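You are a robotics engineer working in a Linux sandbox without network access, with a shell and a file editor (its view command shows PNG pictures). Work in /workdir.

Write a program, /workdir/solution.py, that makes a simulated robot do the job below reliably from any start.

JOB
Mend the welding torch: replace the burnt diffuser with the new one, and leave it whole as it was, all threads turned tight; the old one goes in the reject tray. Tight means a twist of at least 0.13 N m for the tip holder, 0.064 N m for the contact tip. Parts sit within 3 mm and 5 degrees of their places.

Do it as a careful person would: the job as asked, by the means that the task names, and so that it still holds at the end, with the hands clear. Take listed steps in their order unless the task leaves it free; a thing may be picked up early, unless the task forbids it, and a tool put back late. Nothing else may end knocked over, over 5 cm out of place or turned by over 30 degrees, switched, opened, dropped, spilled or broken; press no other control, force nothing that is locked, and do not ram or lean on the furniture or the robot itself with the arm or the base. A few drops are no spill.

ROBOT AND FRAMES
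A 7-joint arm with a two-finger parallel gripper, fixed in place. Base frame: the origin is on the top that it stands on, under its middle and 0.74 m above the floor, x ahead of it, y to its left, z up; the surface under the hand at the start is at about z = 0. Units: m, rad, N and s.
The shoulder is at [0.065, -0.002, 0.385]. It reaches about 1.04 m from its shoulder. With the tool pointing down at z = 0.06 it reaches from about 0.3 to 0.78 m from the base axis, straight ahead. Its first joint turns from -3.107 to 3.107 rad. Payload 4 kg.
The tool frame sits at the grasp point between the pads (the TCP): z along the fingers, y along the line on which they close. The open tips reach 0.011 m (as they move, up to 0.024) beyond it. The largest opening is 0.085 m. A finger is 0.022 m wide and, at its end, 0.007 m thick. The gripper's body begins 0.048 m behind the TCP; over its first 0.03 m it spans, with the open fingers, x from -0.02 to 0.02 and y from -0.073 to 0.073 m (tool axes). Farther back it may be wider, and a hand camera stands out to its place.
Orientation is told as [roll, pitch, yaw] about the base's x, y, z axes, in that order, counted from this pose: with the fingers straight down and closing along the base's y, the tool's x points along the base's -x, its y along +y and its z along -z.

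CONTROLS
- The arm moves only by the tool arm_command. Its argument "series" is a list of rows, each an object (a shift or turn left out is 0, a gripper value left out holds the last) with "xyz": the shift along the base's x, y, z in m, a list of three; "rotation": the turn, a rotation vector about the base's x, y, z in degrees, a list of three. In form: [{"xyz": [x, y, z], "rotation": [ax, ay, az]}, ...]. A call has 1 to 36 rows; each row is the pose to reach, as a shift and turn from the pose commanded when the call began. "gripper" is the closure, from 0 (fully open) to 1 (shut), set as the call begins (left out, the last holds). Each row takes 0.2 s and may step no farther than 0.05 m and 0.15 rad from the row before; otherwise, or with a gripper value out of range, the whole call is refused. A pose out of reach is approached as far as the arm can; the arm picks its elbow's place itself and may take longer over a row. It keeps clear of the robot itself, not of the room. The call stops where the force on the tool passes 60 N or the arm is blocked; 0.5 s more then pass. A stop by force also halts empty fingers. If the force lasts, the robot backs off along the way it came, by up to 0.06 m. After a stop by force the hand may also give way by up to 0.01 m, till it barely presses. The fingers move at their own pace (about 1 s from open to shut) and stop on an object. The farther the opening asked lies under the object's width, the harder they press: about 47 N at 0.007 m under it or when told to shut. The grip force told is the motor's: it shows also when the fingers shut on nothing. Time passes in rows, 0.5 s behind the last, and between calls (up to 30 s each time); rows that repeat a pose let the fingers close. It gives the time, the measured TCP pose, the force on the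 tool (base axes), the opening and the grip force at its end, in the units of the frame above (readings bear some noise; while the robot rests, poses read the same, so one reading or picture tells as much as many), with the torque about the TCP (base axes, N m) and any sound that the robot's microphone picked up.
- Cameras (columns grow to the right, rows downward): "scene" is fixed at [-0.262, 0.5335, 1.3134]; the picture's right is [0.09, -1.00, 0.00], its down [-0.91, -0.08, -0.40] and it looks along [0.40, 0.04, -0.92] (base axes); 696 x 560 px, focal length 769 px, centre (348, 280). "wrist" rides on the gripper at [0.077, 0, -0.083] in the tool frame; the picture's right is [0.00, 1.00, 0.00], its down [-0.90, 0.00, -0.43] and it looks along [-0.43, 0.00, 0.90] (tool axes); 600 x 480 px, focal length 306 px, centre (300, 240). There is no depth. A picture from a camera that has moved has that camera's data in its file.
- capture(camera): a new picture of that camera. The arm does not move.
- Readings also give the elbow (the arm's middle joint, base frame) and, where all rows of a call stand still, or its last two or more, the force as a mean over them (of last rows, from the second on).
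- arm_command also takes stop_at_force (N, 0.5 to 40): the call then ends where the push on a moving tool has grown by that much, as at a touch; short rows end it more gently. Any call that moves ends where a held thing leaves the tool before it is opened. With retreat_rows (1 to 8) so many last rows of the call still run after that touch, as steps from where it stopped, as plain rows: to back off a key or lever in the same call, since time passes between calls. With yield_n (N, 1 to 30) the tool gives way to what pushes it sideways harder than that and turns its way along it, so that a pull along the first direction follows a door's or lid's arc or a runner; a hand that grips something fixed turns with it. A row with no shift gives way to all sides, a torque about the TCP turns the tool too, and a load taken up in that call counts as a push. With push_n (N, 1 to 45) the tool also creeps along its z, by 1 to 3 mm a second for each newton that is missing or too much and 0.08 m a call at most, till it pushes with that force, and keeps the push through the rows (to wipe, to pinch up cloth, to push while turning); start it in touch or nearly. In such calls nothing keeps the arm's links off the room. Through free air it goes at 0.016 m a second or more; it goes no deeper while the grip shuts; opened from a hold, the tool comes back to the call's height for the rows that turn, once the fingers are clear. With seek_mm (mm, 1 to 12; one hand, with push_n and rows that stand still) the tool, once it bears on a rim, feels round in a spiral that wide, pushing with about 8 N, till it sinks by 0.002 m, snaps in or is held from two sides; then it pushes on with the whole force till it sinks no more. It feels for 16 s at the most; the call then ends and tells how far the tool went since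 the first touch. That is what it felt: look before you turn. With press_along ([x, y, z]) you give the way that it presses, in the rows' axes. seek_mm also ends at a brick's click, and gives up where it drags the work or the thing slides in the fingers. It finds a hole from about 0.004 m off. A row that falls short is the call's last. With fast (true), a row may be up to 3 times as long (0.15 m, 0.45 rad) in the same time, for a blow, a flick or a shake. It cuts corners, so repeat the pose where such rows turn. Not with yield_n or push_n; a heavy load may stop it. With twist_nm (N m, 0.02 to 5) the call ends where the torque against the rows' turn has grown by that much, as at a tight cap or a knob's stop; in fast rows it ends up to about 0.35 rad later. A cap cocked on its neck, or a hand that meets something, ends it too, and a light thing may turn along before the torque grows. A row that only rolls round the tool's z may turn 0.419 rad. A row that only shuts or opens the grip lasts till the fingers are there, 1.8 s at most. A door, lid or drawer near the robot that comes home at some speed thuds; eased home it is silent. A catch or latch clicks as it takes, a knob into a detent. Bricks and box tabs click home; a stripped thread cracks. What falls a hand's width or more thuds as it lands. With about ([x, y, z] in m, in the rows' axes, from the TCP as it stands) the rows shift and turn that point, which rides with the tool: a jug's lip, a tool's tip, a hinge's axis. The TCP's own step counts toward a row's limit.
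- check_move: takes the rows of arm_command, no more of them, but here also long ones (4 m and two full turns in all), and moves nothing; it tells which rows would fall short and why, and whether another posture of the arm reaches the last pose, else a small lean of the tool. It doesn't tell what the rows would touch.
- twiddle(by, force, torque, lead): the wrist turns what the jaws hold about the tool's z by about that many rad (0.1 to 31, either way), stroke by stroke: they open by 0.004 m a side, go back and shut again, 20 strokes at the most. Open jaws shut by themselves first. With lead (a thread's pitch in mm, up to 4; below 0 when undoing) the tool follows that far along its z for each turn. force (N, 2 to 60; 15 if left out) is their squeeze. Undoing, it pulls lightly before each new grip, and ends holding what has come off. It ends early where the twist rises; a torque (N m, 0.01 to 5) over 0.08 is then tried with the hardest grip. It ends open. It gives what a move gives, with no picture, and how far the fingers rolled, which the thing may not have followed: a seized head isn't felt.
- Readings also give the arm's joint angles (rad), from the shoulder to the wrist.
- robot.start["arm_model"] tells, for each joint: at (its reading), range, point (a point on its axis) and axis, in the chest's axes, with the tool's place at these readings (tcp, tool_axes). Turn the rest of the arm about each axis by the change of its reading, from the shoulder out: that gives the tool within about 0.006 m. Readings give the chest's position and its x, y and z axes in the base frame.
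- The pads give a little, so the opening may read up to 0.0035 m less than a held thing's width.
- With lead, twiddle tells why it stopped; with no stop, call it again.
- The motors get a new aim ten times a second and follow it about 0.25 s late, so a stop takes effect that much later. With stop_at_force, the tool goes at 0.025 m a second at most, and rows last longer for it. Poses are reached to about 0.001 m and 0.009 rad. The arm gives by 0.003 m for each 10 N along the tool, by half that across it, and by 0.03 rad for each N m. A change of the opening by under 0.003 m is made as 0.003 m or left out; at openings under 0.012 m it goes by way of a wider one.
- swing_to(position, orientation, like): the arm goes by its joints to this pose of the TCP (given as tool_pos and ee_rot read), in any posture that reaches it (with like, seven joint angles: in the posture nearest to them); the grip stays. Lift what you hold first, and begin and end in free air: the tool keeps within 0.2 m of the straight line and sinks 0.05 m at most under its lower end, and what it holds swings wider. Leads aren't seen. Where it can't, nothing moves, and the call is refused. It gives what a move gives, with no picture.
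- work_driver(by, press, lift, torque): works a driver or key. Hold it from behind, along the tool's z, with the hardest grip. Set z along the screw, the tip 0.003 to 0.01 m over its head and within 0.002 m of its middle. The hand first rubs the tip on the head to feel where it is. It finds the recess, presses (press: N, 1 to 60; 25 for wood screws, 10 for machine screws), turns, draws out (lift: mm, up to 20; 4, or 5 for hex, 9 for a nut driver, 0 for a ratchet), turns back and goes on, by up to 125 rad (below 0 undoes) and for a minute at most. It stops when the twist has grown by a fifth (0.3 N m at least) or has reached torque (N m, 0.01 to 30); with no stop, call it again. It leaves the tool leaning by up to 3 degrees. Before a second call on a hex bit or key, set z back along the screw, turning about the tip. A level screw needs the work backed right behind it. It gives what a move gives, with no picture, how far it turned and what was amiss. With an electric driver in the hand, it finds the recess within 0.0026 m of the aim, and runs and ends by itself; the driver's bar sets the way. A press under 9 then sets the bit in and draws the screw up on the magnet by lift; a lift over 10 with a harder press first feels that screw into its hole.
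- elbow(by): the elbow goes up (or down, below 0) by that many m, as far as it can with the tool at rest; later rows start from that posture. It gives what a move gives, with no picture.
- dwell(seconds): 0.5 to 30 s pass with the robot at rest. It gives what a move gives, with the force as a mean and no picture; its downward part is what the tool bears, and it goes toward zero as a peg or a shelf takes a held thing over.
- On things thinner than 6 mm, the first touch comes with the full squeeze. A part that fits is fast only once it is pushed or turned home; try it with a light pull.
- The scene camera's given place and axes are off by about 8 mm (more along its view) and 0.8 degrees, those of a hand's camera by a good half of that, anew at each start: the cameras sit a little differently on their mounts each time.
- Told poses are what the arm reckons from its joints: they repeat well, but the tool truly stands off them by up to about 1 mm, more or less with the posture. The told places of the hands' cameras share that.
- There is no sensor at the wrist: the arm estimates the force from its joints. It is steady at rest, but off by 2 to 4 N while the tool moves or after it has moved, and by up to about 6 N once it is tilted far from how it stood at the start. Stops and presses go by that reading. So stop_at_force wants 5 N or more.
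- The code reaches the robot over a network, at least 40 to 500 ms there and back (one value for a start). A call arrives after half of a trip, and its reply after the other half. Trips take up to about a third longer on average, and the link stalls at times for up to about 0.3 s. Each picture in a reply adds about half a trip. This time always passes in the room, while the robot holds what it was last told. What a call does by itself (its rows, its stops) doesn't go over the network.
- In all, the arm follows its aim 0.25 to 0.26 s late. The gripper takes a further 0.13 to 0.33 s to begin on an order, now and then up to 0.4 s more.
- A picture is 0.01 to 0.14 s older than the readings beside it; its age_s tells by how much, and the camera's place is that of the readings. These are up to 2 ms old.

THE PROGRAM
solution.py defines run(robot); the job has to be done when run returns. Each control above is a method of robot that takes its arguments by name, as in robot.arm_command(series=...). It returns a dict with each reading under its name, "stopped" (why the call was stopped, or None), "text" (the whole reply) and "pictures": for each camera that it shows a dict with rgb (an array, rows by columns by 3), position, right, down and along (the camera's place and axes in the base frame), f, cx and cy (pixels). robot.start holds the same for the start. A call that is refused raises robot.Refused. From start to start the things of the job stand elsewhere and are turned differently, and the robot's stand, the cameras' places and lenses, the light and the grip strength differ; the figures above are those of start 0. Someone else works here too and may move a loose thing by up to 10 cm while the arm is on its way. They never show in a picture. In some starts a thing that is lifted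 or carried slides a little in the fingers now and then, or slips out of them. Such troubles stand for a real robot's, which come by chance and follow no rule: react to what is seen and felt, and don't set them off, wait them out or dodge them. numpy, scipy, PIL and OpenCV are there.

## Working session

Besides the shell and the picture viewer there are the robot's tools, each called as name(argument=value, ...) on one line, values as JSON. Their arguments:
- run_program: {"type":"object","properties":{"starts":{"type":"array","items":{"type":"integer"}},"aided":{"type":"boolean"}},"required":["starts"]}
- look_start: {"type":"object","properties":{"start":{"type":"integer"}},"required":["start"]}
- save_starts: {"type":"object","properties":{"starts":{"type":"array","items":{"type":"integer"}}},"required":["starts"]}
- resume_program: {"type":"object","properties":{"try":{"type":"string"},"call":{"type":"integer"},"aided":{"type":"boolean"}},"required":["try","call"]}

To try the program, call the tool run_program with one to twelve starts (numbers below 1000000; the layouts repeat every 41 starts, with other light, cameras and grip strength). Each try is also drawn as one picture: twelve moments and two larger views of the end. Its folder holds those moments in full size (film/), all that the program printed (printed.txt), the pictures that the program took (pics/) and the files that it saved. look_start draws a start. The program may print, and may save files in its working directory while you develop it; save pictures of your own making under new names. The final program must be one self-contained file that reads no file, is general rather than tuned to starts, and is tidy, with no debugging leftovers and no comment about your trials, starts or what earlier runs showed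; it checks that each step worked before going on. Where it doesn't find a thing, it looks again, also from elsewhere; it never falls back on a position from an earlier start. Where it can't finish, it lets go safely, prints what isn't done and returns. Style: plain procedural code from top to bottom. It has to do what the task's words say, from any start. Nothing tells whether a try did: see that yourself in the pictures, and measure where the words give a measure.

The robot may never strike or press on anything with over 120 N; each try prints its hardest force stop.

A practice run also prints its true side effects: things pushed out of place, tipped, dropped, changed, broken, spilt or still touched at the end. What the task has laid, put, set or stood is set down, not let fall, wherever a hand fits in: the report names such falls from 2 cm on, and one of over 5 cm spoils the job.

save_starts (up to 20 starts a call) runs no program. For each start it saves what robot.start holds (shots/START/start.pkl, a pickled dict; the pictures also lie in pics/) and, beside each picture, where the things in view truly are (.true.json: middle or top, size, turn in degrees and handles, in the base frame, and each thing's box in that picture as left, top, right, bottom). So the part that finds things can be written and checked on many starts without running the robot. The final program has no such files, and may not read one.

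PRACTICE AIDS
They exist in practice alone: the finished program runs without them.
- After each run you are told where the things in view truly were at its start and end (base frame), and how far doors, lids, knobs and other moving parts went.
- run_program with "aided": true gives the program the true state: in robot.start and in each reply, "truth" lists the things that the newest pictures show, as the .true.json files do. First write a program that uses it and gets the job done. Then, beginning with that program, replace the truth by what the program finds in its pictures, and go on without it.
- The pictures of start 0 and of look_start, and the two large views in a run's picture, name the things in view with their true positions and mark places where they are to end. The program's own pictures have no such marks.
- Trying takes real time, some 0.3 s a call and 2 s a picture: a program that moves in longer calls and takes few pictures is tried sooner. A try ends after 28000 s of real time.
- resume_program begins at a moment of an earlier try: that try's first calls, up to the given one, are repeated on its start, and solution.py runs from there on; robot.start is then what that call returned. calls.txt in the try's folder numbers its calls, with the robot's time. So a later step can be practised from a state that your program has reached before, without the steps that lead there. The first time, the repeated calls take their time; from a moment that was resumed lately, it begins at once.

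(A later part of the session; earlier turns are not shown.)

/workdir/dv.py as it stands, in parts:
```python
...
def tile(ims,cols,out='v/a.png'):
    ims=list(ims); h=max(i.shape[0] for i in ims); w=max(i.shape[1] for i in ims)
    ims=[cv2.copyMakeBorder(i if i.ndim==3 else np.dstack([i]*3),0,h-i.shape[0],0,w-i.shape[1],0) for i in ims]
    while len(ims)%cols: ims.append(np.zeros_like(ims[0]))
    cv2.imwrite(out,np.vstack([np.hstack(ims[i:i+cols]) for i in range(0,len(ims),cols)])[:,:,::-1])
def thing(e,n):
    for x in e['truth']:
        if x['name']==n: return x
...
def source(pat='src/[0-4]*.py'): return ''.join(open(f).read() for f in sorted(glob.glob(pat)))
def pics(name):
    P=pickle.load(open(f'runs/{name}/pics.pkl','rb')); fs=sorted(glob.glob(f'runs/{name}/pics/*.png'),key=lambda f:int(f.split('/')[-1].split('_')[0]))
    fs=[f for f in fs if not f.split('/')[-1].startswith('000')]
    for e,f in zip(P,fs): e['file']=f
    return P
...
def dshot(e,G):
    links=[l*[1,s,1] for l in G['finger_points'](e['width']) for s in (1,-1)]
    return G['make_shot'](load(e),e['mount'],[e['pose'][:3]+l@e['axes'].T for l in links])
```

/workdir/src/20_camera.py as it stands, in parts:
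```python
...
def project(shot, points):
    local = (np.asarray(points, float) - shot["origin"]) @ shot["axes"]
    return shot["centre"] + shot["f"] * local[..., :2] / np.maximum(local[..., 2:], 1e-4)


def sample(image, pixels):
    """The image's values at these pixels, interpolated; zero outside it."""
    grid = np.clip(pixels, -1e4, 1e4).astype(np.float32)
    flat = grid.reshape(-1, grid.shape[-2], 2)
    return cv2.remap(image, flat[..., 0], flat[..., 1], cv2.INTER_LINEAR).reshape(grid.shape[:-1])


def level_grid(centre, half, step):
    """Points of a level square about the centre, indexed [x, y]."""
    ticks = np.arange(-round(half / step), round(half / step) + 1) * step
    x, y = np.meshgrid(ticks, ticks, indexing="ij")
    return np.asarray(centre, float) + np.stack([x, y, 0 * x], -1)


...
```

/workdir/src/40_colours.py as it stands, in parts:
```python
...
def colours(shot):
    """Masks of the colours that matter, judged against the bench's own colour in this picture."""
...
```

run_program(starts=[12,25,32,37,2,3,5,6,9,11,13,14], aided=true)

```text
start 12: the program ran to its end; ended at 1212 s after 526 calls; force stops 0; side effects: none; picture: runs/022_start12/film.png
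truly, at the start (base frame, m): new diffuser middle [0.531, 0.094, 0.019], turned 111.0 degrees; contact tip middle [0.52, 0.12, 0.161], turned -180.0 degrees; torch nozzle middle [0.52, 0.12, 0.133], turned 180.0 degrees; scrap top [0.77, 0.13, 0.004], turned 180.0 degrees
truly, at the end (base frame, m): 
[221] Setback: the nozzle sat askew in the fingers.
[247] Setback: the nozzle sat askew in the fingers.
[272] Setback: the nozzle slipped out of the fingers.
[526] Stopped: the nozzle was not found. Not done: push the nozzle on.

start 25: the program ran to its end; ended at 1845 s after 938 calls; force stops 0; side effects: none; picture: runs/022_start25/film.png
truly, at the start (base frame, m): new diffuser middle [0.011, 0.631, 0.009], turned -122.0 degrees; contact tip middle [0.18, 0.52, 0.161], turned -90.0 degrees; torch nozzle middle [0.18, 0.52, 0.133], turned -90.0 degrees; scrap top [0.17, 0.77, 0.004], turned -90.0 degrees; peg block middle [0.12, 0.35, 0.01], turned -90.0 degrees
truly, at the end (base frame, m): insulating ring middle [0.18, 0.521, 0.109], turned -90.0 degrees; new diffuser middle [0.18, 0.52, 0.12], turned -153.0 degrees; tip holder middle [-0.04, 0.542, 0.009], turned 10.0 degrees; contact tip middle [-0.044, 0.562, 0.009], turned 10.0 degrees; torch nozzle middle [0.061, 0.46, 0.043], turned -77.0 degrees; burnt diffuser middle [0.167, 0.751, 0.013], turned -83.0 degrees; scrap top [0.17, 0.772, 0.004], turned -90.0 degrees; peg block middle [0.12, 0.35, 0.01], turned -90.0 degrees; reject tray middle [0.17, 0.772, 0.015], turned -90.0 degrees; tip block middle [0.22, 0.31, 0.007], turned -90.0 degrees
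[70] Setback: the tip holder slipped out of the fingers.
[216] Setback: the tip holder slipped out of the fingers.
[349] Setback: the tip holder would not stand.
[370] Setback: the tip holder slipped out of the fingers.
[450] Setback: the tip holder slipped out of the fingers.
[583] Setback: the tip holder would not stand.
[700] Setback: the tip holder would not stand.
[817] Setback: the tip holder would not stand.
[934] Setback: the tip holder would not stand.
[938] Stopped: it kept going wrong. Not done: screw the tip holder on tight; tighten the contact tip; push the nozzle on.

start 32: the program ran to its end; ended at 791 s after 204 calls; force stops 0; side effects: none; picture: runs/022_start32/film.png
truly, at the start (base frame, m): new diffuser middle [0.668, 0.283, 0.009], turned 139.0 degrees; contact tip middle [0.52, 0.12, 0.161], turned -180.0 degrees; torch nozzle middle [0.52, 0.12, 0.133], turned 180.0 degrees; scrap top [0.77, 0.13, 0.004], turned 180.0 degrees; torch leaflet middle [0.432, -0.105, 0.133], turned 177.0 degrees; peg block middle [0.35, 0.18, 0.01], turned 180.0 degrees
truly, at the end (base frame, m): contact tip middle [0.52, 0.12, 0.16], turned 145.0 degrees; torch nozzle middle [0.52, 0.12, 0.133], turned 180.0 degrees; burnt diffuser middle [0.75, 0.127, 0.013], turned 175.0 degrees; scrap top [0.771, 0.13, 0.004], turned -180.0 degrees; torch leaflet middle [0.432, -0.105, 0.133], turned 177.0 degrees; peg block middle [0.35, 0.18, 0.01], turned 180.0 degrees; tip block middle [0.31, 0.08, 0.007], turned 180.0 degrees; reject tray middle [0.771, 0.13, 0.015], turned -180.0 degrees
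[204] The torch is mended, and the burnt diffuser is in the reject tray.

start 37: the program ran to its end; ended at 837 s after 229 calls; force stops 0; side effects: none; picture: runs/022_start37/film.png
truly, at the start (base frame, m): new diffuser middle [0.298, 0.194, 0.009], turned 140.0 degrees; contact tip middle [0.52, 0.07, 0.161], turned -180.0 degrees; torch nozzle middle [0.52, 0.07, 0.133], turned 180.0 degrees; scrap top [0.77, 0.08, 0.004], turned 180.0 degrees; peg block middle [0.35, 0.13, 0.01], turned 180.0 degrees
truly, at the end (base frame, m): contact tip middle [0.52, 0.07, 0.16], turned -100.0 degrees; torch nozzle middle [0.52, 0.07, 0.133], turned 178.0 degrees; burnt diffuser middle [0.75, 0.078, 0.013], turned 177.0 degrees; scrap top [0.772, 0.08, 0.004], turned 180.0 degrees; torch leaflet middle [0.502, -0.176, 0.133], turned -162.0 degrees; peg block middle [0.35, 0.13, 0.01], turned 180.0 degrees; tip block middle [0.31, 0.03, 0.007], turned 180.0 degrees; reject tray middle [0.772, 0.08, 0.015], turned 180.0 degrees
[229] The torch is mended, and the burnt diffuser is in the reject tray.

start 2: the program ran to its end; ended at 893 s after 287 calls; force stops 0; side effects: none; picture: runs/022_start2/film.png
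truly, at the start (base frame, m): new diffuser middle [0.474, 0.162, 0.009], turned -159.0 degrees; contact tip middle [0.52, 0.07, 0.161], turned -180.0 degrees; torch nozzle middle [0.52, 0.07, 0.133], turned 180.0 degrees; scrap top [0.77, 0.08, 0.004], turned 180.0 degrees; torch leaflet middle [0.609, -0.139, 0.133], turned 166.0 degrees
truly, at the end (base frame, m): contact tip middle [0.52, 0.07, 0.16], turned 139.0 degrees; torch nozzle middle [0.52, 0.07, 0.133], turned 10.0 degrees; burnt diffuser middle [0.749, 0.078, 0.013], turned 175.0 degrees; scrap top [0.771, 0.08, 0.004], turned 180.0 degrees; torch leaflet middle [0.609, -0.139, 0.133], turned 166.0 degrees; peg block middle [0.35, 0.13, 0.01], turned 180.0 degrees; tip block middle [0.31, 0.03, 0.007], turned 180.0 degrees; reject tray middle [0.771, 0.08, 0.015], turned 180.0 degrees
[33] Setback: the nozzle slipped out of the fingers.
[207] Setback: the nozzle slipped out of the fingers.
[287] The torch is mended, and the burnt diffuser is in the reject tray.

start 3: the program ran to its end; ended at 792 s after 239 calls; force stops 0; side effects: none; picture: runs/022_start3/film.png
truly, at the start (base frame, m): new diffuser middle [0.402, 0.148, 0.009], turned 143.0 degrees; contact tip middle [0.47, 0.07, 0.161], turned -180.0 degrees; torch nozzle middle [0.47, 0.07, 0.133], turned 180.0 degrees; scrap top [0.72, 0.08, 0.004], turned 180.0 degrees; torch leaflet middle [0.572, -0.182, 0.133], turned -176.0 degrees
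truly, at the end (base frame, m): contact tip middle [0.47, 0.07, 0.16], turned 135.0 degrees; torch nozzle middle [0.47, 0.07, 0.133], turned 175.0 degrees; burnt diffuser middle [0.701, 0.078, 0.013], turned 176.0 degrees; scrap top [0.721, 0.08, 0.004], turned 180.0 degrees; peg block middle [0.3, 0.13, 0.01], turned 180.0 degrees; torch leaflet middle [0.572, -0.182, 0.133], turned -176.0 degrees; tip block middle [0.26, 0.03, 0.007], turned 180.0 degrees; reject tray middle [0.721, 0.08, 0.015], turned 180.0 degrees
[239] The torch is mended, and the burnt diffuser is in the reject tray.

start 5: the program ran to its end; ended at 813 s after 232 calls; force stops 0; side effects: none; picture: runs/022_start5/film.png
truly, at the start (base frame, m): new diffuser middle [0.642, 0.044, 0.009], turned 164.0 degrees; contact tip middle [0.52, 0.12, 0.161], turned -180.0 degrees; torch nozzle middle [0.52, 0.12, 0.133], turned 180.0 degrees; scrap top [0.77, 0.13, 0.004], turned 180.0 degrees; torch leaflet middle [0.529, -0.128, 0.133], turned -172.0 degrees; tip block middle [0.31, 0.08, 0.007], turned 180.0 degrees; reject tray middle [0.77, 0.13, 0.015], turned 180.0 degrees
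truly, at the end (base frame, m): contact tip middle [0.52, 0.12, 0.16], turned 146.0 degrees; torch nozzle middle [0.52, 0.12, 0.133], turned 179.0 degrees; burnt diffuser middle [0.751, 0.126, 0.013], turned 176.0 degrees; scrap top [0.772, 0.13, 0.004], turned 180.0 degrees; torch leaflet middle [0.529, -0.128, 0.133], turned -172.0 degrees; peg block middle [0.35, 0.18, 0.01], turned 180.0 degrees; tip block middle [0.31, 0.08, 0.007], turned 180.0 degrees; reject tray middle [0.772, 0.13, 0.015], turned 180.0 degrees
[232] The torch is mended, and the burnt diffuser is in the reject tray.

start 6: the program ran to its end; ended at 777 s after 230 calls; force stops 0; side effects: none; picture: runs/022_start6/film.png
truly, at the start (base frame, m): new diffuser middle [0.431, 0.334, 0.009], turned 176.0 degrees; contact tip middle [0.37, 0.12, 0.161], turned -180.0 degrees; torch nozzle middle [0.37, 0.12, 0.133], turned 180.0 degrees; scrap top [0.62, 0.13, 0.004], turned 180.0 degrees; peg block middle [0.2, 0.18, 0.01], turned 180.0 degrees
truly, at the end (base frame, m): contact tip middle [0.37, 0.12, 0.16], turned 152.0 degrees; torch nozzle middle [0.37, 0.12, 0.133], turned -174.0 degrees; burnt diffuser middle [0.601, 0.125, 0.013], turned 173.0 degrees; scrap top [0.621, 0.13, 0.004], turned -180.0 degrees; peg block middle [0.2, 0.18, 0.01], turned 180.0 degrees; torch leaflet middle [0.498, -0.128, 0.133], turned -176.0 degrees; tip block middle [0.16, 0.08, 0.007], turned 180.0 degrees; reject tray middle [0.621, 0.13, 0.015], turned -180.0 degrees
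[230] The torch is mended, and the burnt diffuser is in the reject tray.

start 9: the program ran to its end; ended at 796 s after 213 calls; force stops 0; side effects: none; picture: runs/022_start9/film.png
truly, at the start (base frame, m): new diffuser middle [0.499, 0.031, 0.009], turned 60.0 degrees; contact tip middle [0.47, 0.12, 0.161], turned -180.0 degrees; torch nozzle middle [0.47, 0.12, 0.133], turned 180.0 degrees; scrap top [0.72, 0.13, 0.004], turned 180.0 degrees; torch leaflet middle [0.439, -0.105, 0.133], turned 177.0 degrees
truly, at the end (base frame, m): contact tip middle [0.47, 0.12, 0.16], turned -33.0 degrees; torch nozzle middle [0.47, 0.12, 0.133], turned -178.0 degrees; burnt diffuser middle [0.701, 0.127, 0.013], turned 176.0 degrees; scrap top [0.721, 0.13, 0.004], turned 180.0 degrees; torch leaflet middle [0.439, -0.105, 0.133], turned 177.0 degrees; peg block middle [0.3, 0.18, 0.01], turned 180.0 degrees; tip block middle [0.26, 0.08, 0.007], turned 180.0 degrees; reject tray middle [0.721, 0.13, 0.015], turned 180.0 degrees
[31] Setback: the nozzle slipped out of the fingers.
[213] The torch is mended, and the burnt diffuser is in the reject tray.

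start 11: the program ran to its end; ended at 794 s after 259 calls; force stops 0; side effects: none; picture: runs/022_start11/film.png
truly, at the start (base frame, m): new diffuser middle [0.242, 0.281, 0.009], turned 142.0 degrees; contact tip middle [0.37, 0.12, 0.161], turned -180.0 degrees; torch nozzle middle [0.37, 0.12, 0.133], turned 180.0 degrees; scrap top [0.62, 0.13, 0.004], turned 180.0 degrees; reject tray middle [0.62, 0.13, 0.015], turned 180.0 degrees
truly, at the end (base frame, m): contact tip middle [0.37, 0.12, 0.16], turned 154.0 degrees; torch nozzle middle [0.37, 0.12, 0.133], turned -175.0 degrees; burnt diffuser middle [0.601, 0.126, 0.013], turned 172.0 degrees; scrap top [0.621, 0.13, 0.004], turned -180.0 degrees; torch leaflet middle [0.378, -0.104, 0.133], turned 179.0 degrees; peg block middle [0.2, 0.18, 0.01], turned 180.0 degrees; tip block middle [0.16, 0.08, 0.007], turned 180.0 degrees; reject tray middle [0.621, 0.13, 0.015], turned -180.0 degrees
[259] The torch is mended, and the burnt diffuser is in the reject tray.

start 13: the program ran to its end; ended at 766 s after 205 calls; force stops 0; side effects: none; picture: runs/022_start13/film.png
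truly, at the start (base frame, m): new diffuser middle [0.477, 0.235, 0.009], turned 84.0 degrees; contact tip middle [0.52, 0.17, 0.161], turned -180.0 degrees; torch nozzle middle [0.52, 0.17, 0.133], turned 180.0 degrees; scrap top [0.77, 0.18, 0.004], turned 180.0 degrees; peg block middle [0.35, 0.23, 0.01], turned 180.0 degrees; tip block middle [0.31, 0.13, 0.007], turned 180.0 degrees
truly, at the end (base frame, m): contact tip middle [0.52, 0.17, 0.16], turned 151.0 degrees; torch nozzle middle [0.52, 0.17, 0.133], turned -176.0 degrees; burnt diffuser middle [0.75, 0.174, 0.013], turned 175.0 degrees; scrap top [0.772, 0.18, 0.004], turned -180.0 degrees; torch leaflet middle [0.576, -0.038, 0.133], turned -170.0 degrees; peg block middle [0.35, 0.23, 0.01], turned 180.0 degrees; tip block middle [0.31, 0.13, 0.007], turned 180.0 degrees; reject tray middle [0.772, 0.18, 0.015], turned -180.0 degrees
[205] The torch is mended, and the burnt diffuser is in the reject tray.

start 14: the program ran to its end; ended at 816 s after 224 calls; force stops 0; side effects: none; picture: runs/022_start14/film.png
truly, at the start (base frame, m): new diffuser middle [0.342, 0.331, 0.009], turned 91.0 degrees; contact tip middle [0.47, 0.22, 0.161], turned -180.0 degrees; torch nozzle middle [0.47, 0.22, 0.133], turned 180.0 degrees; scrap top [0.72, 0.23, 0.004], turned 180.0 degrees; peg block middle [0.3, 0.28, 0.01], turned 180.0 degrees
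truly, at the end (base frame, m): contact tip middle [0.47, 0.22, 0.16], turned -80.0 degrees; torch nozzle middle [0.47, 0.22, 0.133], turned 179.0 degrees; burnt diffuser middle [0.701, 0.223, 0.013], turned 171.0 degrees; scrap top [0.721, 0.23, 0.004], turned -180.0 degrees; peg block middle [0.3, 0.28, 0.01], turned 180.0 degrees; torch leaflet middle [0.466, -0.058, 0.133], turned 166.0 degrees; tip block middle [0.26, 0.18, 0.007], turned 180.0 degrees; reject tray middle [0.721, 0.23, 0.015], turned -180.0 degrees
[224] The torch is mended, and the burnt diffuser is in the reject tray.
```

```bash
cd /workdir && cat > tr.sh <<'E'
#!/bin/sh
# tr.sh run from to
sed -n "/^$2 /,/^$3 /p" runs/$1/trace.txt | grep -v -E "arm_takes|look$|# measure" | sed -E 's/^([0-9]+) [^ ]*\/([^/ ]+\/[^/ ]+)/\1 \2/; s/ ELBOW[-0-9.]+//; s/; the commanded pose[^|H]*//; s/ \| (contact tip|peg block|tip block|torch leaflet|reject tray|insulating ring) \[[^]]*\] y[-0-9]+ t[0-9None]+//g; s/\.0([],])/\1/g' | cut -c1-${4:-190}
E
chmod +x tr.sh; ./tr.sh 022_start12 213 290; ./tr.sh 022_start25 216 290
```

```text
213 lift/set_fingers t758 p[0.5814,0.2401,0.1253] r[-0,-0,-1.31] w0.0464 g0 F[-1,-0,0]
214 lift/travel t762 p[0.5808,0.2406,0.13] r[-0,-0,-2.71] w0.0464 g0 F[-1,0,-1]
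216 pick_up/lift t763 p[0.5806,0.2412,0.1093] r[0,0,-2.71] w0.0464 g0 F[-0,-1,0]
217 lift/lower t766 p[0.5809,0.2411,0.07] r[-0,0,-2.71] w0.0464 g0 F[0,0,1]
218 close_on/set_fingers t768 p[0.5809,0.241,0.0701] r[-0,0,-2.71] w0.027 g47 F[0,-0,1] | torch nozzle [0.58,0.241,0.043] y-170 t0
219 pick_up/lift t770 p[0.5808,0.2411,0.1335] r[0,0,-2.71] w0.027 g47 F[0,0,-3] HAND[-1,1,30]t1
220 slip_over/travel t774 p[0.5209,0.1207,0.2656] r[0,-0,-2.88] w0.027 g46 F[-0,0,-1] HAND[-1,0,30]t1
   # offset [0.0027 0.0013 0.    ]
   # PRINT Setback: the nozzle sat askew in the fingers.
223 set_down/travel t777 p[0.581,0.2406,0.13] r[-0,0.01,-2.71] w0.027 g47 F[-1,0,-2] HAND[-1,0,29]t0
224 park/set_down t779 p[0.5814,0.2401,0.0905] r[-0,-0,-2.71] w0.027 g47 F[0,-2,-1] HAND[-1,0,30]t1
225 set_down/lower t782 p[0.5813,0.2403,0.0727] r[0,-0,-2.71] w0.027 g48 F[-1,0,1] STOP stopped in row 12: the force on the tool changed by as much as was askedHAND[-1,0,30]t1
226 set_down/lower t783 p[0.581,0.2399,0.0726] r[-0,0,-2.71] w0.027 g47 F[-1,0,1] STOP stopped in row 4: the force on the tool changed by as much as was askedHAND[-1,0,30]t0
227 let_go/set_fingers t784 p[0.581,0.2399,0.0725] r[-0,0,-2.71] w0.0456 g0 F[-1,1,1]
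228 park/set_down t786 p[0.5809,0.2406,0.1302] r[0,-0,-2.71] w0.0456 g0 F[-0,0,-1]
230 look_round/travel t790 p[0.5807,0.2398,0.1254] r[-0.01,-0,2.18] w0.0456 g0 F[-0,-0,0]
233 look_round/travel t794 p[0.5802,0.2398,0.1249] r[0,0,-2.71] w0.0456 g0 F[-0,-0,0]
236 look_round/travel t798 p[0.5806,0.2399,0.1249] r[-0,-0,-1.31] w0.0456 g0 F[-1,0,0]
   # standing? nozzle [0.5807 0.2398 0.0859] 0.0001 3
   # grip [0.5807 0.2398 0.07   0.4316 0.    ] 0.028 0.0 0.046
239 lift/set_fingers t799 p[0.5807,0.2399,0.125] r[0,-0,-1.31] w0.0456 g0 F[-0,-0,0]
240 lift/travel t803 p[0.5811,0.2398,0.1298] r[-0,0,-2.71] w0.0456 g0 F[-0,0,-1]
242 pick_up/lift t804 p[0.5809,0.2396,0.11] r[0,-0,-2.71] w0.0456 g0 F[-0,0,0]
243 lift/lower t808 p[0.5808,0.2395,0.0701] r[-0,0,-2.71] w0.0456 g0 F[0,-0,0]
244 close_on/set_fingers t810 p[0.5808,0.2403,0.07] r[-0,0,-2.71] w0.027 g47 F[-0,-0,0] | torch nozzle [0.58,0.24,0.043] y-170 t0
245 pick_up/lift t812 p[0.5809,0.24,0.1329] r[0,-0,-2.72] w0.027 g47 F[0,-1,-3] HAND[-1,0,27]t1
246 slip_over/travel t815 p[0.521,0.1204,0.2648] r[0,0,-2.88] w0.027 g47 F[-0,-0,-2] HAND[-1,0,31]t0
   # offset [0.0035 0.0015 0.    ]
   # PRINT Setback: the nozzle sat askew in the fingers.
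249 set_down/travel t819 p[0.5802,0.2402,0.1297] r[0,0,-2.71] w0.027 g48 F[-1,0,-1] HAND[-1,0,31]t0
250 park/set_down t820 p[0.5807,0.2402,0.0905] r[0,0,-2.71] w0.027 g48 F[-1,1,-0] HAND[-1,0,30]t0
251 set_down/lower t823 p[0.5814,0.2404,0.0736] r[-0,0,-2.71] w0.027 g47 F[-2,-0,1] STOP stopped in row 12: the force on the tool changed by as much as was askedHAND[-1,0,31]t0
252 set_down/lower t825 p[0.5815,0.2404,0.0736] r[-0,0,-2.71] w0.027 g47 F[-1,0,1] STOP stopped in row 4: the force on the tool changed by as much as was askedHAND[-2,0,31]t0
253 let_go/set_fingers t826 p[0.5815,0.2405,0.0736] r[-0,0,-2.71] w0.0456 g0 F[-1,-0,1]
254 park/set_down t828 p[0.5813,0.2408,0.1301] r[-0,0,-2.71] w0.0456 g0 F[0,-0,-2]
256 look_round/travel t832 p[0.5811,0.2399,0.1247] r[0,-0,2.18] w0.0456 g0 F[-1,1,-0]
259 look_round/travel t836 p[0.5815,0.2396,0.1251] r[0,0,-2.71] w0.0456 g0 F[-1,1,1]
262 look_round/travel t840 p[0.5815,0.24,0.1254] r[-0,-0,-1.31] w0.0456 g0 F[-0,0,0]
   # standing? nozzle [0.5809 0.2406 0.0862] 0.0001 3
   # grip [0.5809 0.2406 0.0702 0.4327 0.    ] 0.028 0.0 0.046
265 lift/set_fingers t841 p[0.5815,0.24,0.1254] r[-0,-0,-1.31] w0.0456 g0 F[-0,0,0]
266 lift/travel t845 p[0.5812,0.2406,0.13] r[0,0,-2.7] w0.0456 g0 F[0,1,-0]
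268 pick_up/lift t846 p[0.5809,0.241,0.1099] r[0,-0,-2.71] w0.0456 g0 F[-0,-1,0]
269 lift/lower t850 p[0.5807,0.2408,0.0696] r[0,-0,-2.7] w0.0456 g0 F[-1,-0,2]
270 close_on/set_fingers t852 p[0.5808,0.2408,0.0697] r[0,-0,-2.7] w0.027 g47 F[-1,-1,2]
271 pick_up/lift t854 p[0.5808,0.2406,0.1336] r[0,-0,-2.7] w0.027 g47 F[-0,-0,-2] HAND[-1,0,27]t0
272 slip_over/travel t855 p[0.5695,0.2193,0.2507] r[-0,0.01,-2.74] w0.0217 g0 F[1,1,-0] heard: thud STOP stopped in row 6: the held thing left the toolHAND[70,20,231]t83
   # PRINT Setback: the nozzle slipped out of the fingers.
273 back_off/set_fingers t856 p[0.5697,0.2193,0.251] r[-0,0.01,-2.74] w0.0296 g0 F[1,0,-1] | torch nozzle [0.637,0.231,0.014] y-99 t90
274 back_off t858 p[0.5695,0.2196,0.3213] r[-0,0.01,-2.74] w0.0296 g0 F[0,-0,-1]
275 grip_on_torch/set_fingers t860 p[0.5695,0.2196,0.3212] r[-0,0.01,-2.74] w0.0464 g0 F[0,-0,-1]
276 grip_on_torch/travel t862 p[0.5208,0.1209,0.2303] r[0.01,0,-2.89] w0.0464 g0 F[0,1,-0]
277 get_off_torch/grip_on_torch t863 p[0.5208,0.1199,0.2096] r[-0,-0,-2.89] w0.0464 g0 F[-0,0,1]
278 grip_on_torch/lower t866 p[0.5211,0.1206,0.1595] r[0,-0,-2.88] w0.0464 g0 F[-0,-1,0]
279 close_on/set_fingers t868 p[0.521,0.1207,0.1595] r[0,-0,-2.88] w0.0217 g0 F[-0,-1,0]
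280 back_off/set_fingers t869 p[0.5208,0.1206,0.1603] r[0,-0,-2.88] w0.0296 g0 F[0,-1,-1]
281 get_off_torch/back_off t871 p[0.5212,0.1203,0.2303] r[-0,-0,-2.88] w0.0296 g0 F[-1,0,-1]
283 look_round/travel t875 p[0.569,0.2196,0.3002] r[0,0,-1.34] w0.0296 g0 F[-1,-1,-1]
286 look_round/travel t879 p[0.5692,0.2192,0.2999] r[-0,0,-2.73] w0.0296 g0 F[-0,0,-0]
289 look_round/travel t883 p[0.5695,0.2196,0.2999] r[0,-0,2.15] w0.0296 g0 F[-0,0,0]
216 pick_up/lift t663 p[-0.0598,0.5012,0.0898] r[0,-0,-1.32] w0.0104 g0 F[0,1,-1] STOP stopped in row 7: the held thing left the toolHAND[43,6,81]t90
   # PRINT Setback: the tip holder slipped out of the fingers.
217 back_off/set_fingers t664 p[-0.0598,0.5012,0.0896] r[0,-0,-1.32] w0.0183 g0 F[0,1,-1]
218 back_off t666 p[-0.0597,0.5011,0.1593] r[0,-0,-1.32] w0.0183 g0 F[-1,1,-0]
219 grip_on_torch/set_fingers t667 p[-0.0597,0.501,0.1593] r[0,-0,-1.32] w0.0351 g0 F[-1,1,-0]
220 grip_on_torch/travel t671 p[0.1801,0.5204,0.2267] r[-0,0,-1.85] w0.0351 g0 F[-1,1,-0]
221 get_off_torch/grip_on_torch t672 p[0.1796,0.5207,0.2065] r[-0,-0.01,-1.85] w0.0351 g0 F[-1,-0,-0]
222 grip_on_torch/lower t675 p[0.1802,0.5211,0.1576] r[-0,0,-1.86] w0.0351 g0 F[2,0,0]
223 close_on/set_fingers t676 p[0.1801,0.5212,0.1578] r[0,0,-1.86] w0.0104 g0 F[2,0,-0]
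224 back_off/set_fingers t678 p[0.1801,0.5212,0.1577] r[0,0,-1.86] w0.0183 g0 F[2,0,-0]
225 get_off_torch/back_off t680 p[0.1799,0.5205,0.2279] r[-0,0,-1.86] w0.0183 g0 F[-2,0,1]
227 look_round/travel t684 p[-0.0598,0.5015,0.2997] r[0,0,-2.73] w0.0183 g0 F[0,0,1]
230 look_round/travel t688 p[-0.06,0.501,0.2993] r[0,-0,-1.34] w0.0183 g0 F[-2,2,1]
233 look_round/travel t692 p[-0.0595,0.501,0.2998] r[0,0,0.07] w0.0183 g0 F[-1,1,1]
   # spots [[-0.064, 0.549, 0], [0.08, 0.449, 0], [0.128, 0.717, 0], [0.14, 0.845, 0]]
236 look_round/travel t696 p[-0.064,0.5495,0.1256] r[-0,0,0.05] w0.0183 g0 F[1,0,1]
239 look_round/travel t700 p[-0.0641,0.5497,0.1256] r[0,-0,-1.35] w0.0183 g0 F[1,2,-0]
242 look_round/travel t704 p[-0.0636,0.5496,0.1254] r[0,0,-2.75] w0.0183 g0 F[1,1,2]
   # lying? tip holder [-0.0638  0.5437  1.7397] 0.9323 0.0
   # grip [-0.0638  0.5437  0.0263  1.7397  0.    ] 0.017 0.0 0.035
245 lift/set_fingers t706 p[-0.0636,0.5495,0.1252] r[0,0,-2.75] w0.0351 g0 F[1,1,1]
246 lift/travel t710 p[-0.064,0.5431,0.0857] r[0,-0,-1.4] w0.0351 g0 F[0,0,0]
247 pick_up/lift t711 p[-0.0642,0.5431,0.0667] r[0,0,-1.41] w0.0351 g0 F[-0,1,1]
248 lift/lower t715 p[-0.0643,0.5435,0.0263] r[0,-0,-1.4] w0.0351 g0 F[0,1,3]
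249 close_on/set_fingers t716 p[-0.0643,0.5435,0.0265] r[0,-0,-1.4] w0.0196 g50 F[0,1,3]
250 pick_up/lift t718 p[-0.0635,0.5441,0.0892] r[0,0,-1.41] w0.0196 g50 F[-1,0,0] HAND[1,0,18]t90
252 set_down/travel t720 p[-0.0598,0.5407,0.0872] r[-0,-0,-1.35] w0.0196 g50 F[-1,1,0] HAND[1,0,18]t90
253 park/set_down t722 p[-0.0597,0.5409,0.0478] r[-0,-0,-1.35] w0.0196 g50 F[-1,0,1] HAND[1,0,18]t90
254 set_down/lower t725 p[-0.0599,0.5407,0.0264] r[0.01,0,-1.35] w0.0196 g50 F[-0,1,3] STOP stopped in row 14: the force on the tool changed by as much as was askedHAND[1,0,17]t90
255 set_down/lower t726 p[-0.0596,0.5408,0.0264] r[-0,0,-1.35] w0.0196 g50 F[-1,0,3] STOP stopped in row 4: the force on the tool changed by as much as was askedHAND[1,0,17]t90
256 let_go/set_fingers t728 p[-0.0596,0.5408,0.0264] r[-0,0,-1.35] w0.0372 g0 F[-1,0,2]
257 park/set_down t730 p[-0.0606,0.5408,0.0872] r[0,0,-1.35] w0.0372 g0 F[-1,0,1]
259 look_round/travel t734 p[-0.059,0.541,0.1246] r[0,-0.01,0.04] w0.0372 g0 F[-2,0,1]
262 look_round/travel t738 p[-0.0591,0.5416,0.1255] r[-0,-0,-1.36] w0.0372 g0 F[-1,1,1]
265 look_round/travel t742 p[-0.0592,0.5409,0.1251] r[0,0,-2.75] w0.0372 g0 F[0,-0,-1]
   # lying? tip holder [-0.059   0.5411  1.7903] 0.9292 0.0
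   # grip [-0.059   0.5411  0.0263  1.7903  0.    ] 0.017 0.0 0.035
268 lift/set_fingers t744 p[-0.0592,0.5408,0.1249] r[0,0,-2.75] w0.0344 g0 F[0,-0,-1]
269 lift/travel t748 p[-0.0594,0.5411,0.0863] r[0,-0,-1.36] w0.0344 g0 F[-1,1,1]
270 pick_up/lift t749 p[-0.0588,0.5412,0.0662] r[-0,0,-1.35] w0.0344 g0 F[-0,0,1]
271 lift/lower t752 p[-0.0592,0.541,0.026] r[-0,0,-1.36] w0.0344 g0 F[1,0,1]
272 close_on/set_fingers t754 p[-0.0592,0.5411,0.0263] r[-0,0,-1.36] w0.0196 g51 F[1,0,1] | tip holder [-0.059,0.542,0.009] y-168 t90
273 pick_up/lift t756 p[-0.059,0.5412,0.0896] r[0,0,-1.35] w0.0196 g50 F[-1,1,-1] HAND[1,0,18]t90
275 set_down/travel t758 p[-0.06,0.5411,0.0869] r[-0,0,-1.36] w0.0196 g50 F[-0,1,0] HAND[0,0,18]t90
276 park/set_down t759 p[-0.0595,0.5405,0.0473] r[0,-0,-1.36] w0.0196 g50 F[-1,-1,-0] HAND[1,0,18]t90
277 set_down/lower t763 p[-0.0599,0.541,0.0265] r[-0,0,-1.35] w0.0196 g50 F[-1,-2,2] STOP stopped in row 13: the force on the tool changed by as much as was askedHAND[0,0,18]t90
278 set_down/lower t764 p[-0.0599,0.541,0.0265] r[-0,0,-1.35] w0.0196 g50 F[-1,-2,2] STOP stopped in row 5: the force on the tool changed by as much as was askedHAND[0,0,18]t90
279 let_go/set_fingers t766 p[-0.0599,0.5409,0.0265] r[-0,0,-1.35] w0.0372 g0 F[-1,-1,2]
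280 park/set_down t768 p[-0.0596,0.5407,0.0875] r[0,0,-1.36] w0.0372 g0 F[0,-0,-1]
282 look_round/travel t772 p[-0.0599,0.5403,0.1247] r[-0,-0,-2.75] w0.0372 g0 F[-1,0,-1]
285 look_round/travel t776 p[-0.0594,0.5405,0.1245] r[0,0,-1.35] w0.0372 g0 F[-1,-1,0]
288 look_round/travel t780 p[-0.0602,0.5409,0.1251] r[0,0,0.05] w0.0372 g0 F[-1,0,0]
   # lying? tip holder [-0.0595  0.5406  1.7876] 0.9425 0.0
```

```bash
cd /workdir && grep -E "torch nozzle|spots|lying|standing" runs/022_start12/trace.txt | tail -32 | sed -E 's/^([0-9]+) .*(torch nozzle \[[^|]*).*/\1 \2/' | cut -c1-150; grep -h -E "left the tool" runs/022_*/trace.txt runs/017_*/trace.txt | sed -E 's/ r\[[^]]*\]//; s/STOP stopped//; s/: the held.*measured one//; s/ \|.*//' | cut -c1-170
```

```text
   # standing? nozzle [0.5809 0.2407 0.0859] 0.0002 3
218 torch nozzle [0.58,0.241,0.043] y-170 t0
   # standing? nozzle [0.5807 0.2398 0.0859] 0.0001 3
244 torch nozzle [0.58,0.24,0.043] y-170 t0
   # standing? nozzle [0.5809 0.2406 0.0862] 0.0001 3
273 torch nozzle [0.637,0.231,0.014] y-99 t90
   # spots [[0.634, 0.231, 0.0], [0.666, 0.227, 0.0], [0.602, 0.235, 0.0], [0.826, 0.123, 0.0]]
   # lying? nozzle [0.6407 0.2312 2.927 ] 0.7663 0.0
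305 torch nozzle [0.638,0.232,0.014] y-102 t90
   # lying? nozzle [ 0.4485  0.2637 -0.9948] 0.3157 0.005
   # spots [[0.458, 0.238, 0.0], [0.714, 0.162, 0.0], [0.718, 0.122, 0.0], [0.83, 0.122, 0.0]]
   # lying? nozzle [0.4772 0.2196 2.1644] 0.3342 0.01
   # lying? nozzle [ 0.7541  0.1685 -3.1502] 0.5446 0.01
   # lying? nozzle [ 0.7539  0.0905 -3.1174] 0.5633 0.005
   # lying? nozzle [ 0.7979  0.0909 -3.0803] 0.5491 0.005
   # spots [[0.458, 0.238, 0.0], [0.43, 0.218, 0.0], [0.722, 0.174, 0.0], [0.822, 0.174, 0.0]]
   # lying? nozzle [0.4723 0.2349 2.2012] 0.2631 0.01
   # lying? nozzle [0.7474 0.1688 0.0518] 0.5608 0.01
   # lying? nozzle [0.7906 0.1686 0.0083] 0.5481 0.01
   # spots [[0.482, 0.214, 0.0], [0.462, 0.242, 0.0], [0.722, 0.122, 0.0], [0.722, 0.154, 0.0]]
   # lying? nozzle [ 0.4406  0.2508 -0.382 ] 0.3348 0.01
   # lying? nozzle [ 0.7538  0.0904 -3.116 ] 0.5601 0.005
   # spots [[0.462, 0.242, 0.0], [0.718, 0.09, 0.0], [0.246, -0.262, 0.0], [0.482, 0.27, 0.0]]
   # lying? nozzle [ 0.7534  0.0899 -3.1723] 0.5569 0.005
   # lying? nozzle [ 0.2465 -0.2625  0.    ] 0.0 0.0
   # lying? nozzle [0.4418 0.2276 0.5744] 0.3303 0.005
   # spots [[0.43, 0.266, 0.0], [0.462, 0.246, 0.0], [0.382, -0.27, 0.0], [0.402, 0.278, 0.0]]
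   # lying? nozzle [0.4657 0.2215 1.7375] 0.3193 0.01
   # lying? nozzle [ 0.3825 -0.2705  0.    ] 0.0 0.0
   # lying? nozzle [0.4025 0.2775 0.    ] 0.0 0.0
   # spots [[0.454, 0.242, 0.0], [0.714, 0.162, 0.0], [0.818, 0.122, 0.0], [0.718, 0.122, 0.0]]
   # lying? nozzle [0.8263 0.1331 1.5319] 0.5649 0.01
272 push_on/slip_over/travel t855 p[0.5695,0.2193,0.2507] w0.0217 g0 F[1.0,1.0,-0.0] heard: thud  in row 6 HAND[70,20,231]t83
33 put_aside/park/set_down/travel t61 p[0.6,0.1693,0.1407] w0.0207 g0 F[-1.0,-1.0,0.0] ELBOW-0.05 heard: thud  in row 13 HAND[5,-56,126]t89
207 push_on/slip_over/pick_up/lift t762 p[0.578,0.2712,0.0783] w0.0211 g0 F[1.0,-1.0,-0.0]  in row 7 HAND[10,-3,74]t90
70 put_aside/park/set_down/travel t432 p[0.0432,0.5206,0.1586] w0.0 g47 F[0.0,-0.0,0.0] heard: thud  in row 16
216 screw_on/slip_over/pick_up/lift t663 p[-0.0598,0.5012,0.0898] w0.0104 g0 F[0.0,1.0,-1.0]  in row 7 HAND[43,6,81]t90
370 screw_on/slip_over/pick_up/park/set_down t913 p[-0.0603,0.5406,0.0535] w0.0104 g0 F[-0.0,0.0,-1.0] ELBOW-0.06  in row 5 HAND[-22,21,45]t90
450 screw_on/slip_over/pick_up/lift t1043 p[-0.04,0.5412,0.0892] w0.0104 g0 F[-0.0,-1.0,-0.0] ELBOW-0.06  in row 7 HAND[-13,10,80]t90
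31 put_aside/get_off_torch t55 p[0.4703,0.1208,0.2047] w0.0213 g0 F[0.0,-3.0,-2.0] heard: pop  in row 6 HAND[-1,1,71]t0
181 fit_nozzle/slip_over/pick_up/lift t819 p[0.5997,0.1219,0.1222] w0.0208 g0 F[0.0,0.0,0.0]  in row 6 HAND[-3,-1,73]t1
```

View /workdir/runs/022_start12/film.png

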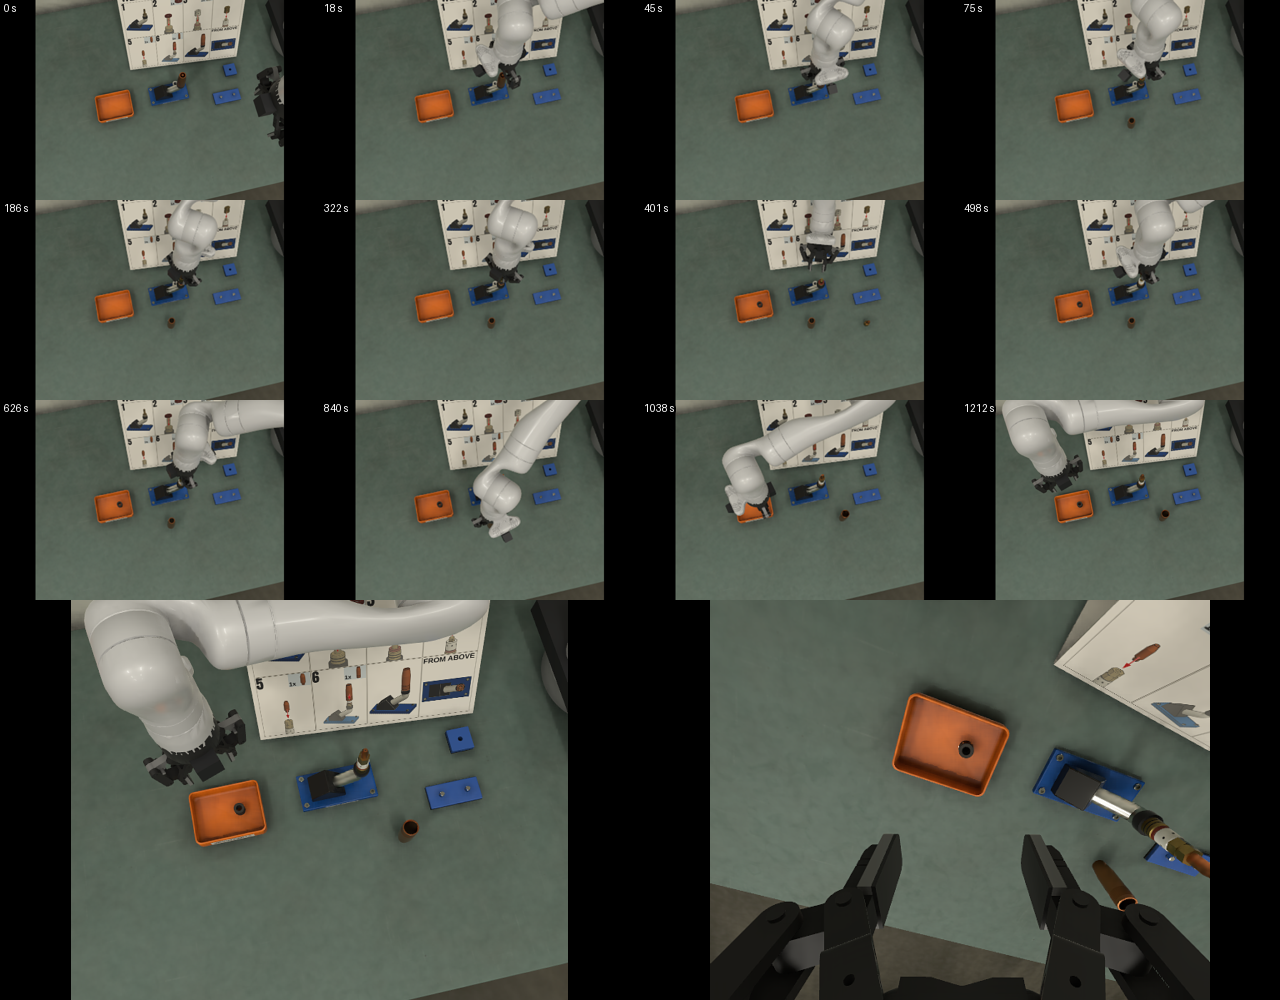

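```bash
cd /workdir && cat > t22.py <<'E'
from dv import *
exec(source('src/*.py'))
ims=[]
for r,lo,hi in (('022_start12',291,302),('022_start2',33,300)):
    for e in pics(r):
        t=thing(e,'torch nozzle')
        if lo<e['n']<hi and 'examine' in e['where'] and t and t['tilt']>80 and len(ims)<6:
            sh=dshot(e,globals()); c=np.array(t['centre']); print(t)
            g=level_grid(c,0.055,0.00025); px=project(sh,g)
            im=np.dstack([sample(sh['rgb'][...,k],px) for k in range(3)]).clip(0,255).astype('uint8')
            m=sample(colours(sh)['metal'],px)>0.5
            cs,_=cv2.findContours(m.astype('uint8'),cv2.RETR_LIST,cv2.CHAIN_APPROX_NONE); im=np.ascontiguousarray(im); cv2.drawContours(im,cs,-1,(0,255,255),1)
            ims.append(im)
tile(ims,3)
E
python t22.py | head -2
```

```text
{'name': 'torch nozzle', 'centre': [0.637, 0.231, 0.014], 'size': [0.028, 0.028, 0.086], 'yaw': -99.0, 'tilt': 90, 'foot_top_z': [-0.004, 0.032]}
{'name': 'torch nozzle', 'centre': [0.637, 0.231, 0.014], 'size': [0.028, 0.028, 0.086], 'yaw': -99.0, 'tilt': 90, 'foot_top_z': [-0.004, 0.032]}
```

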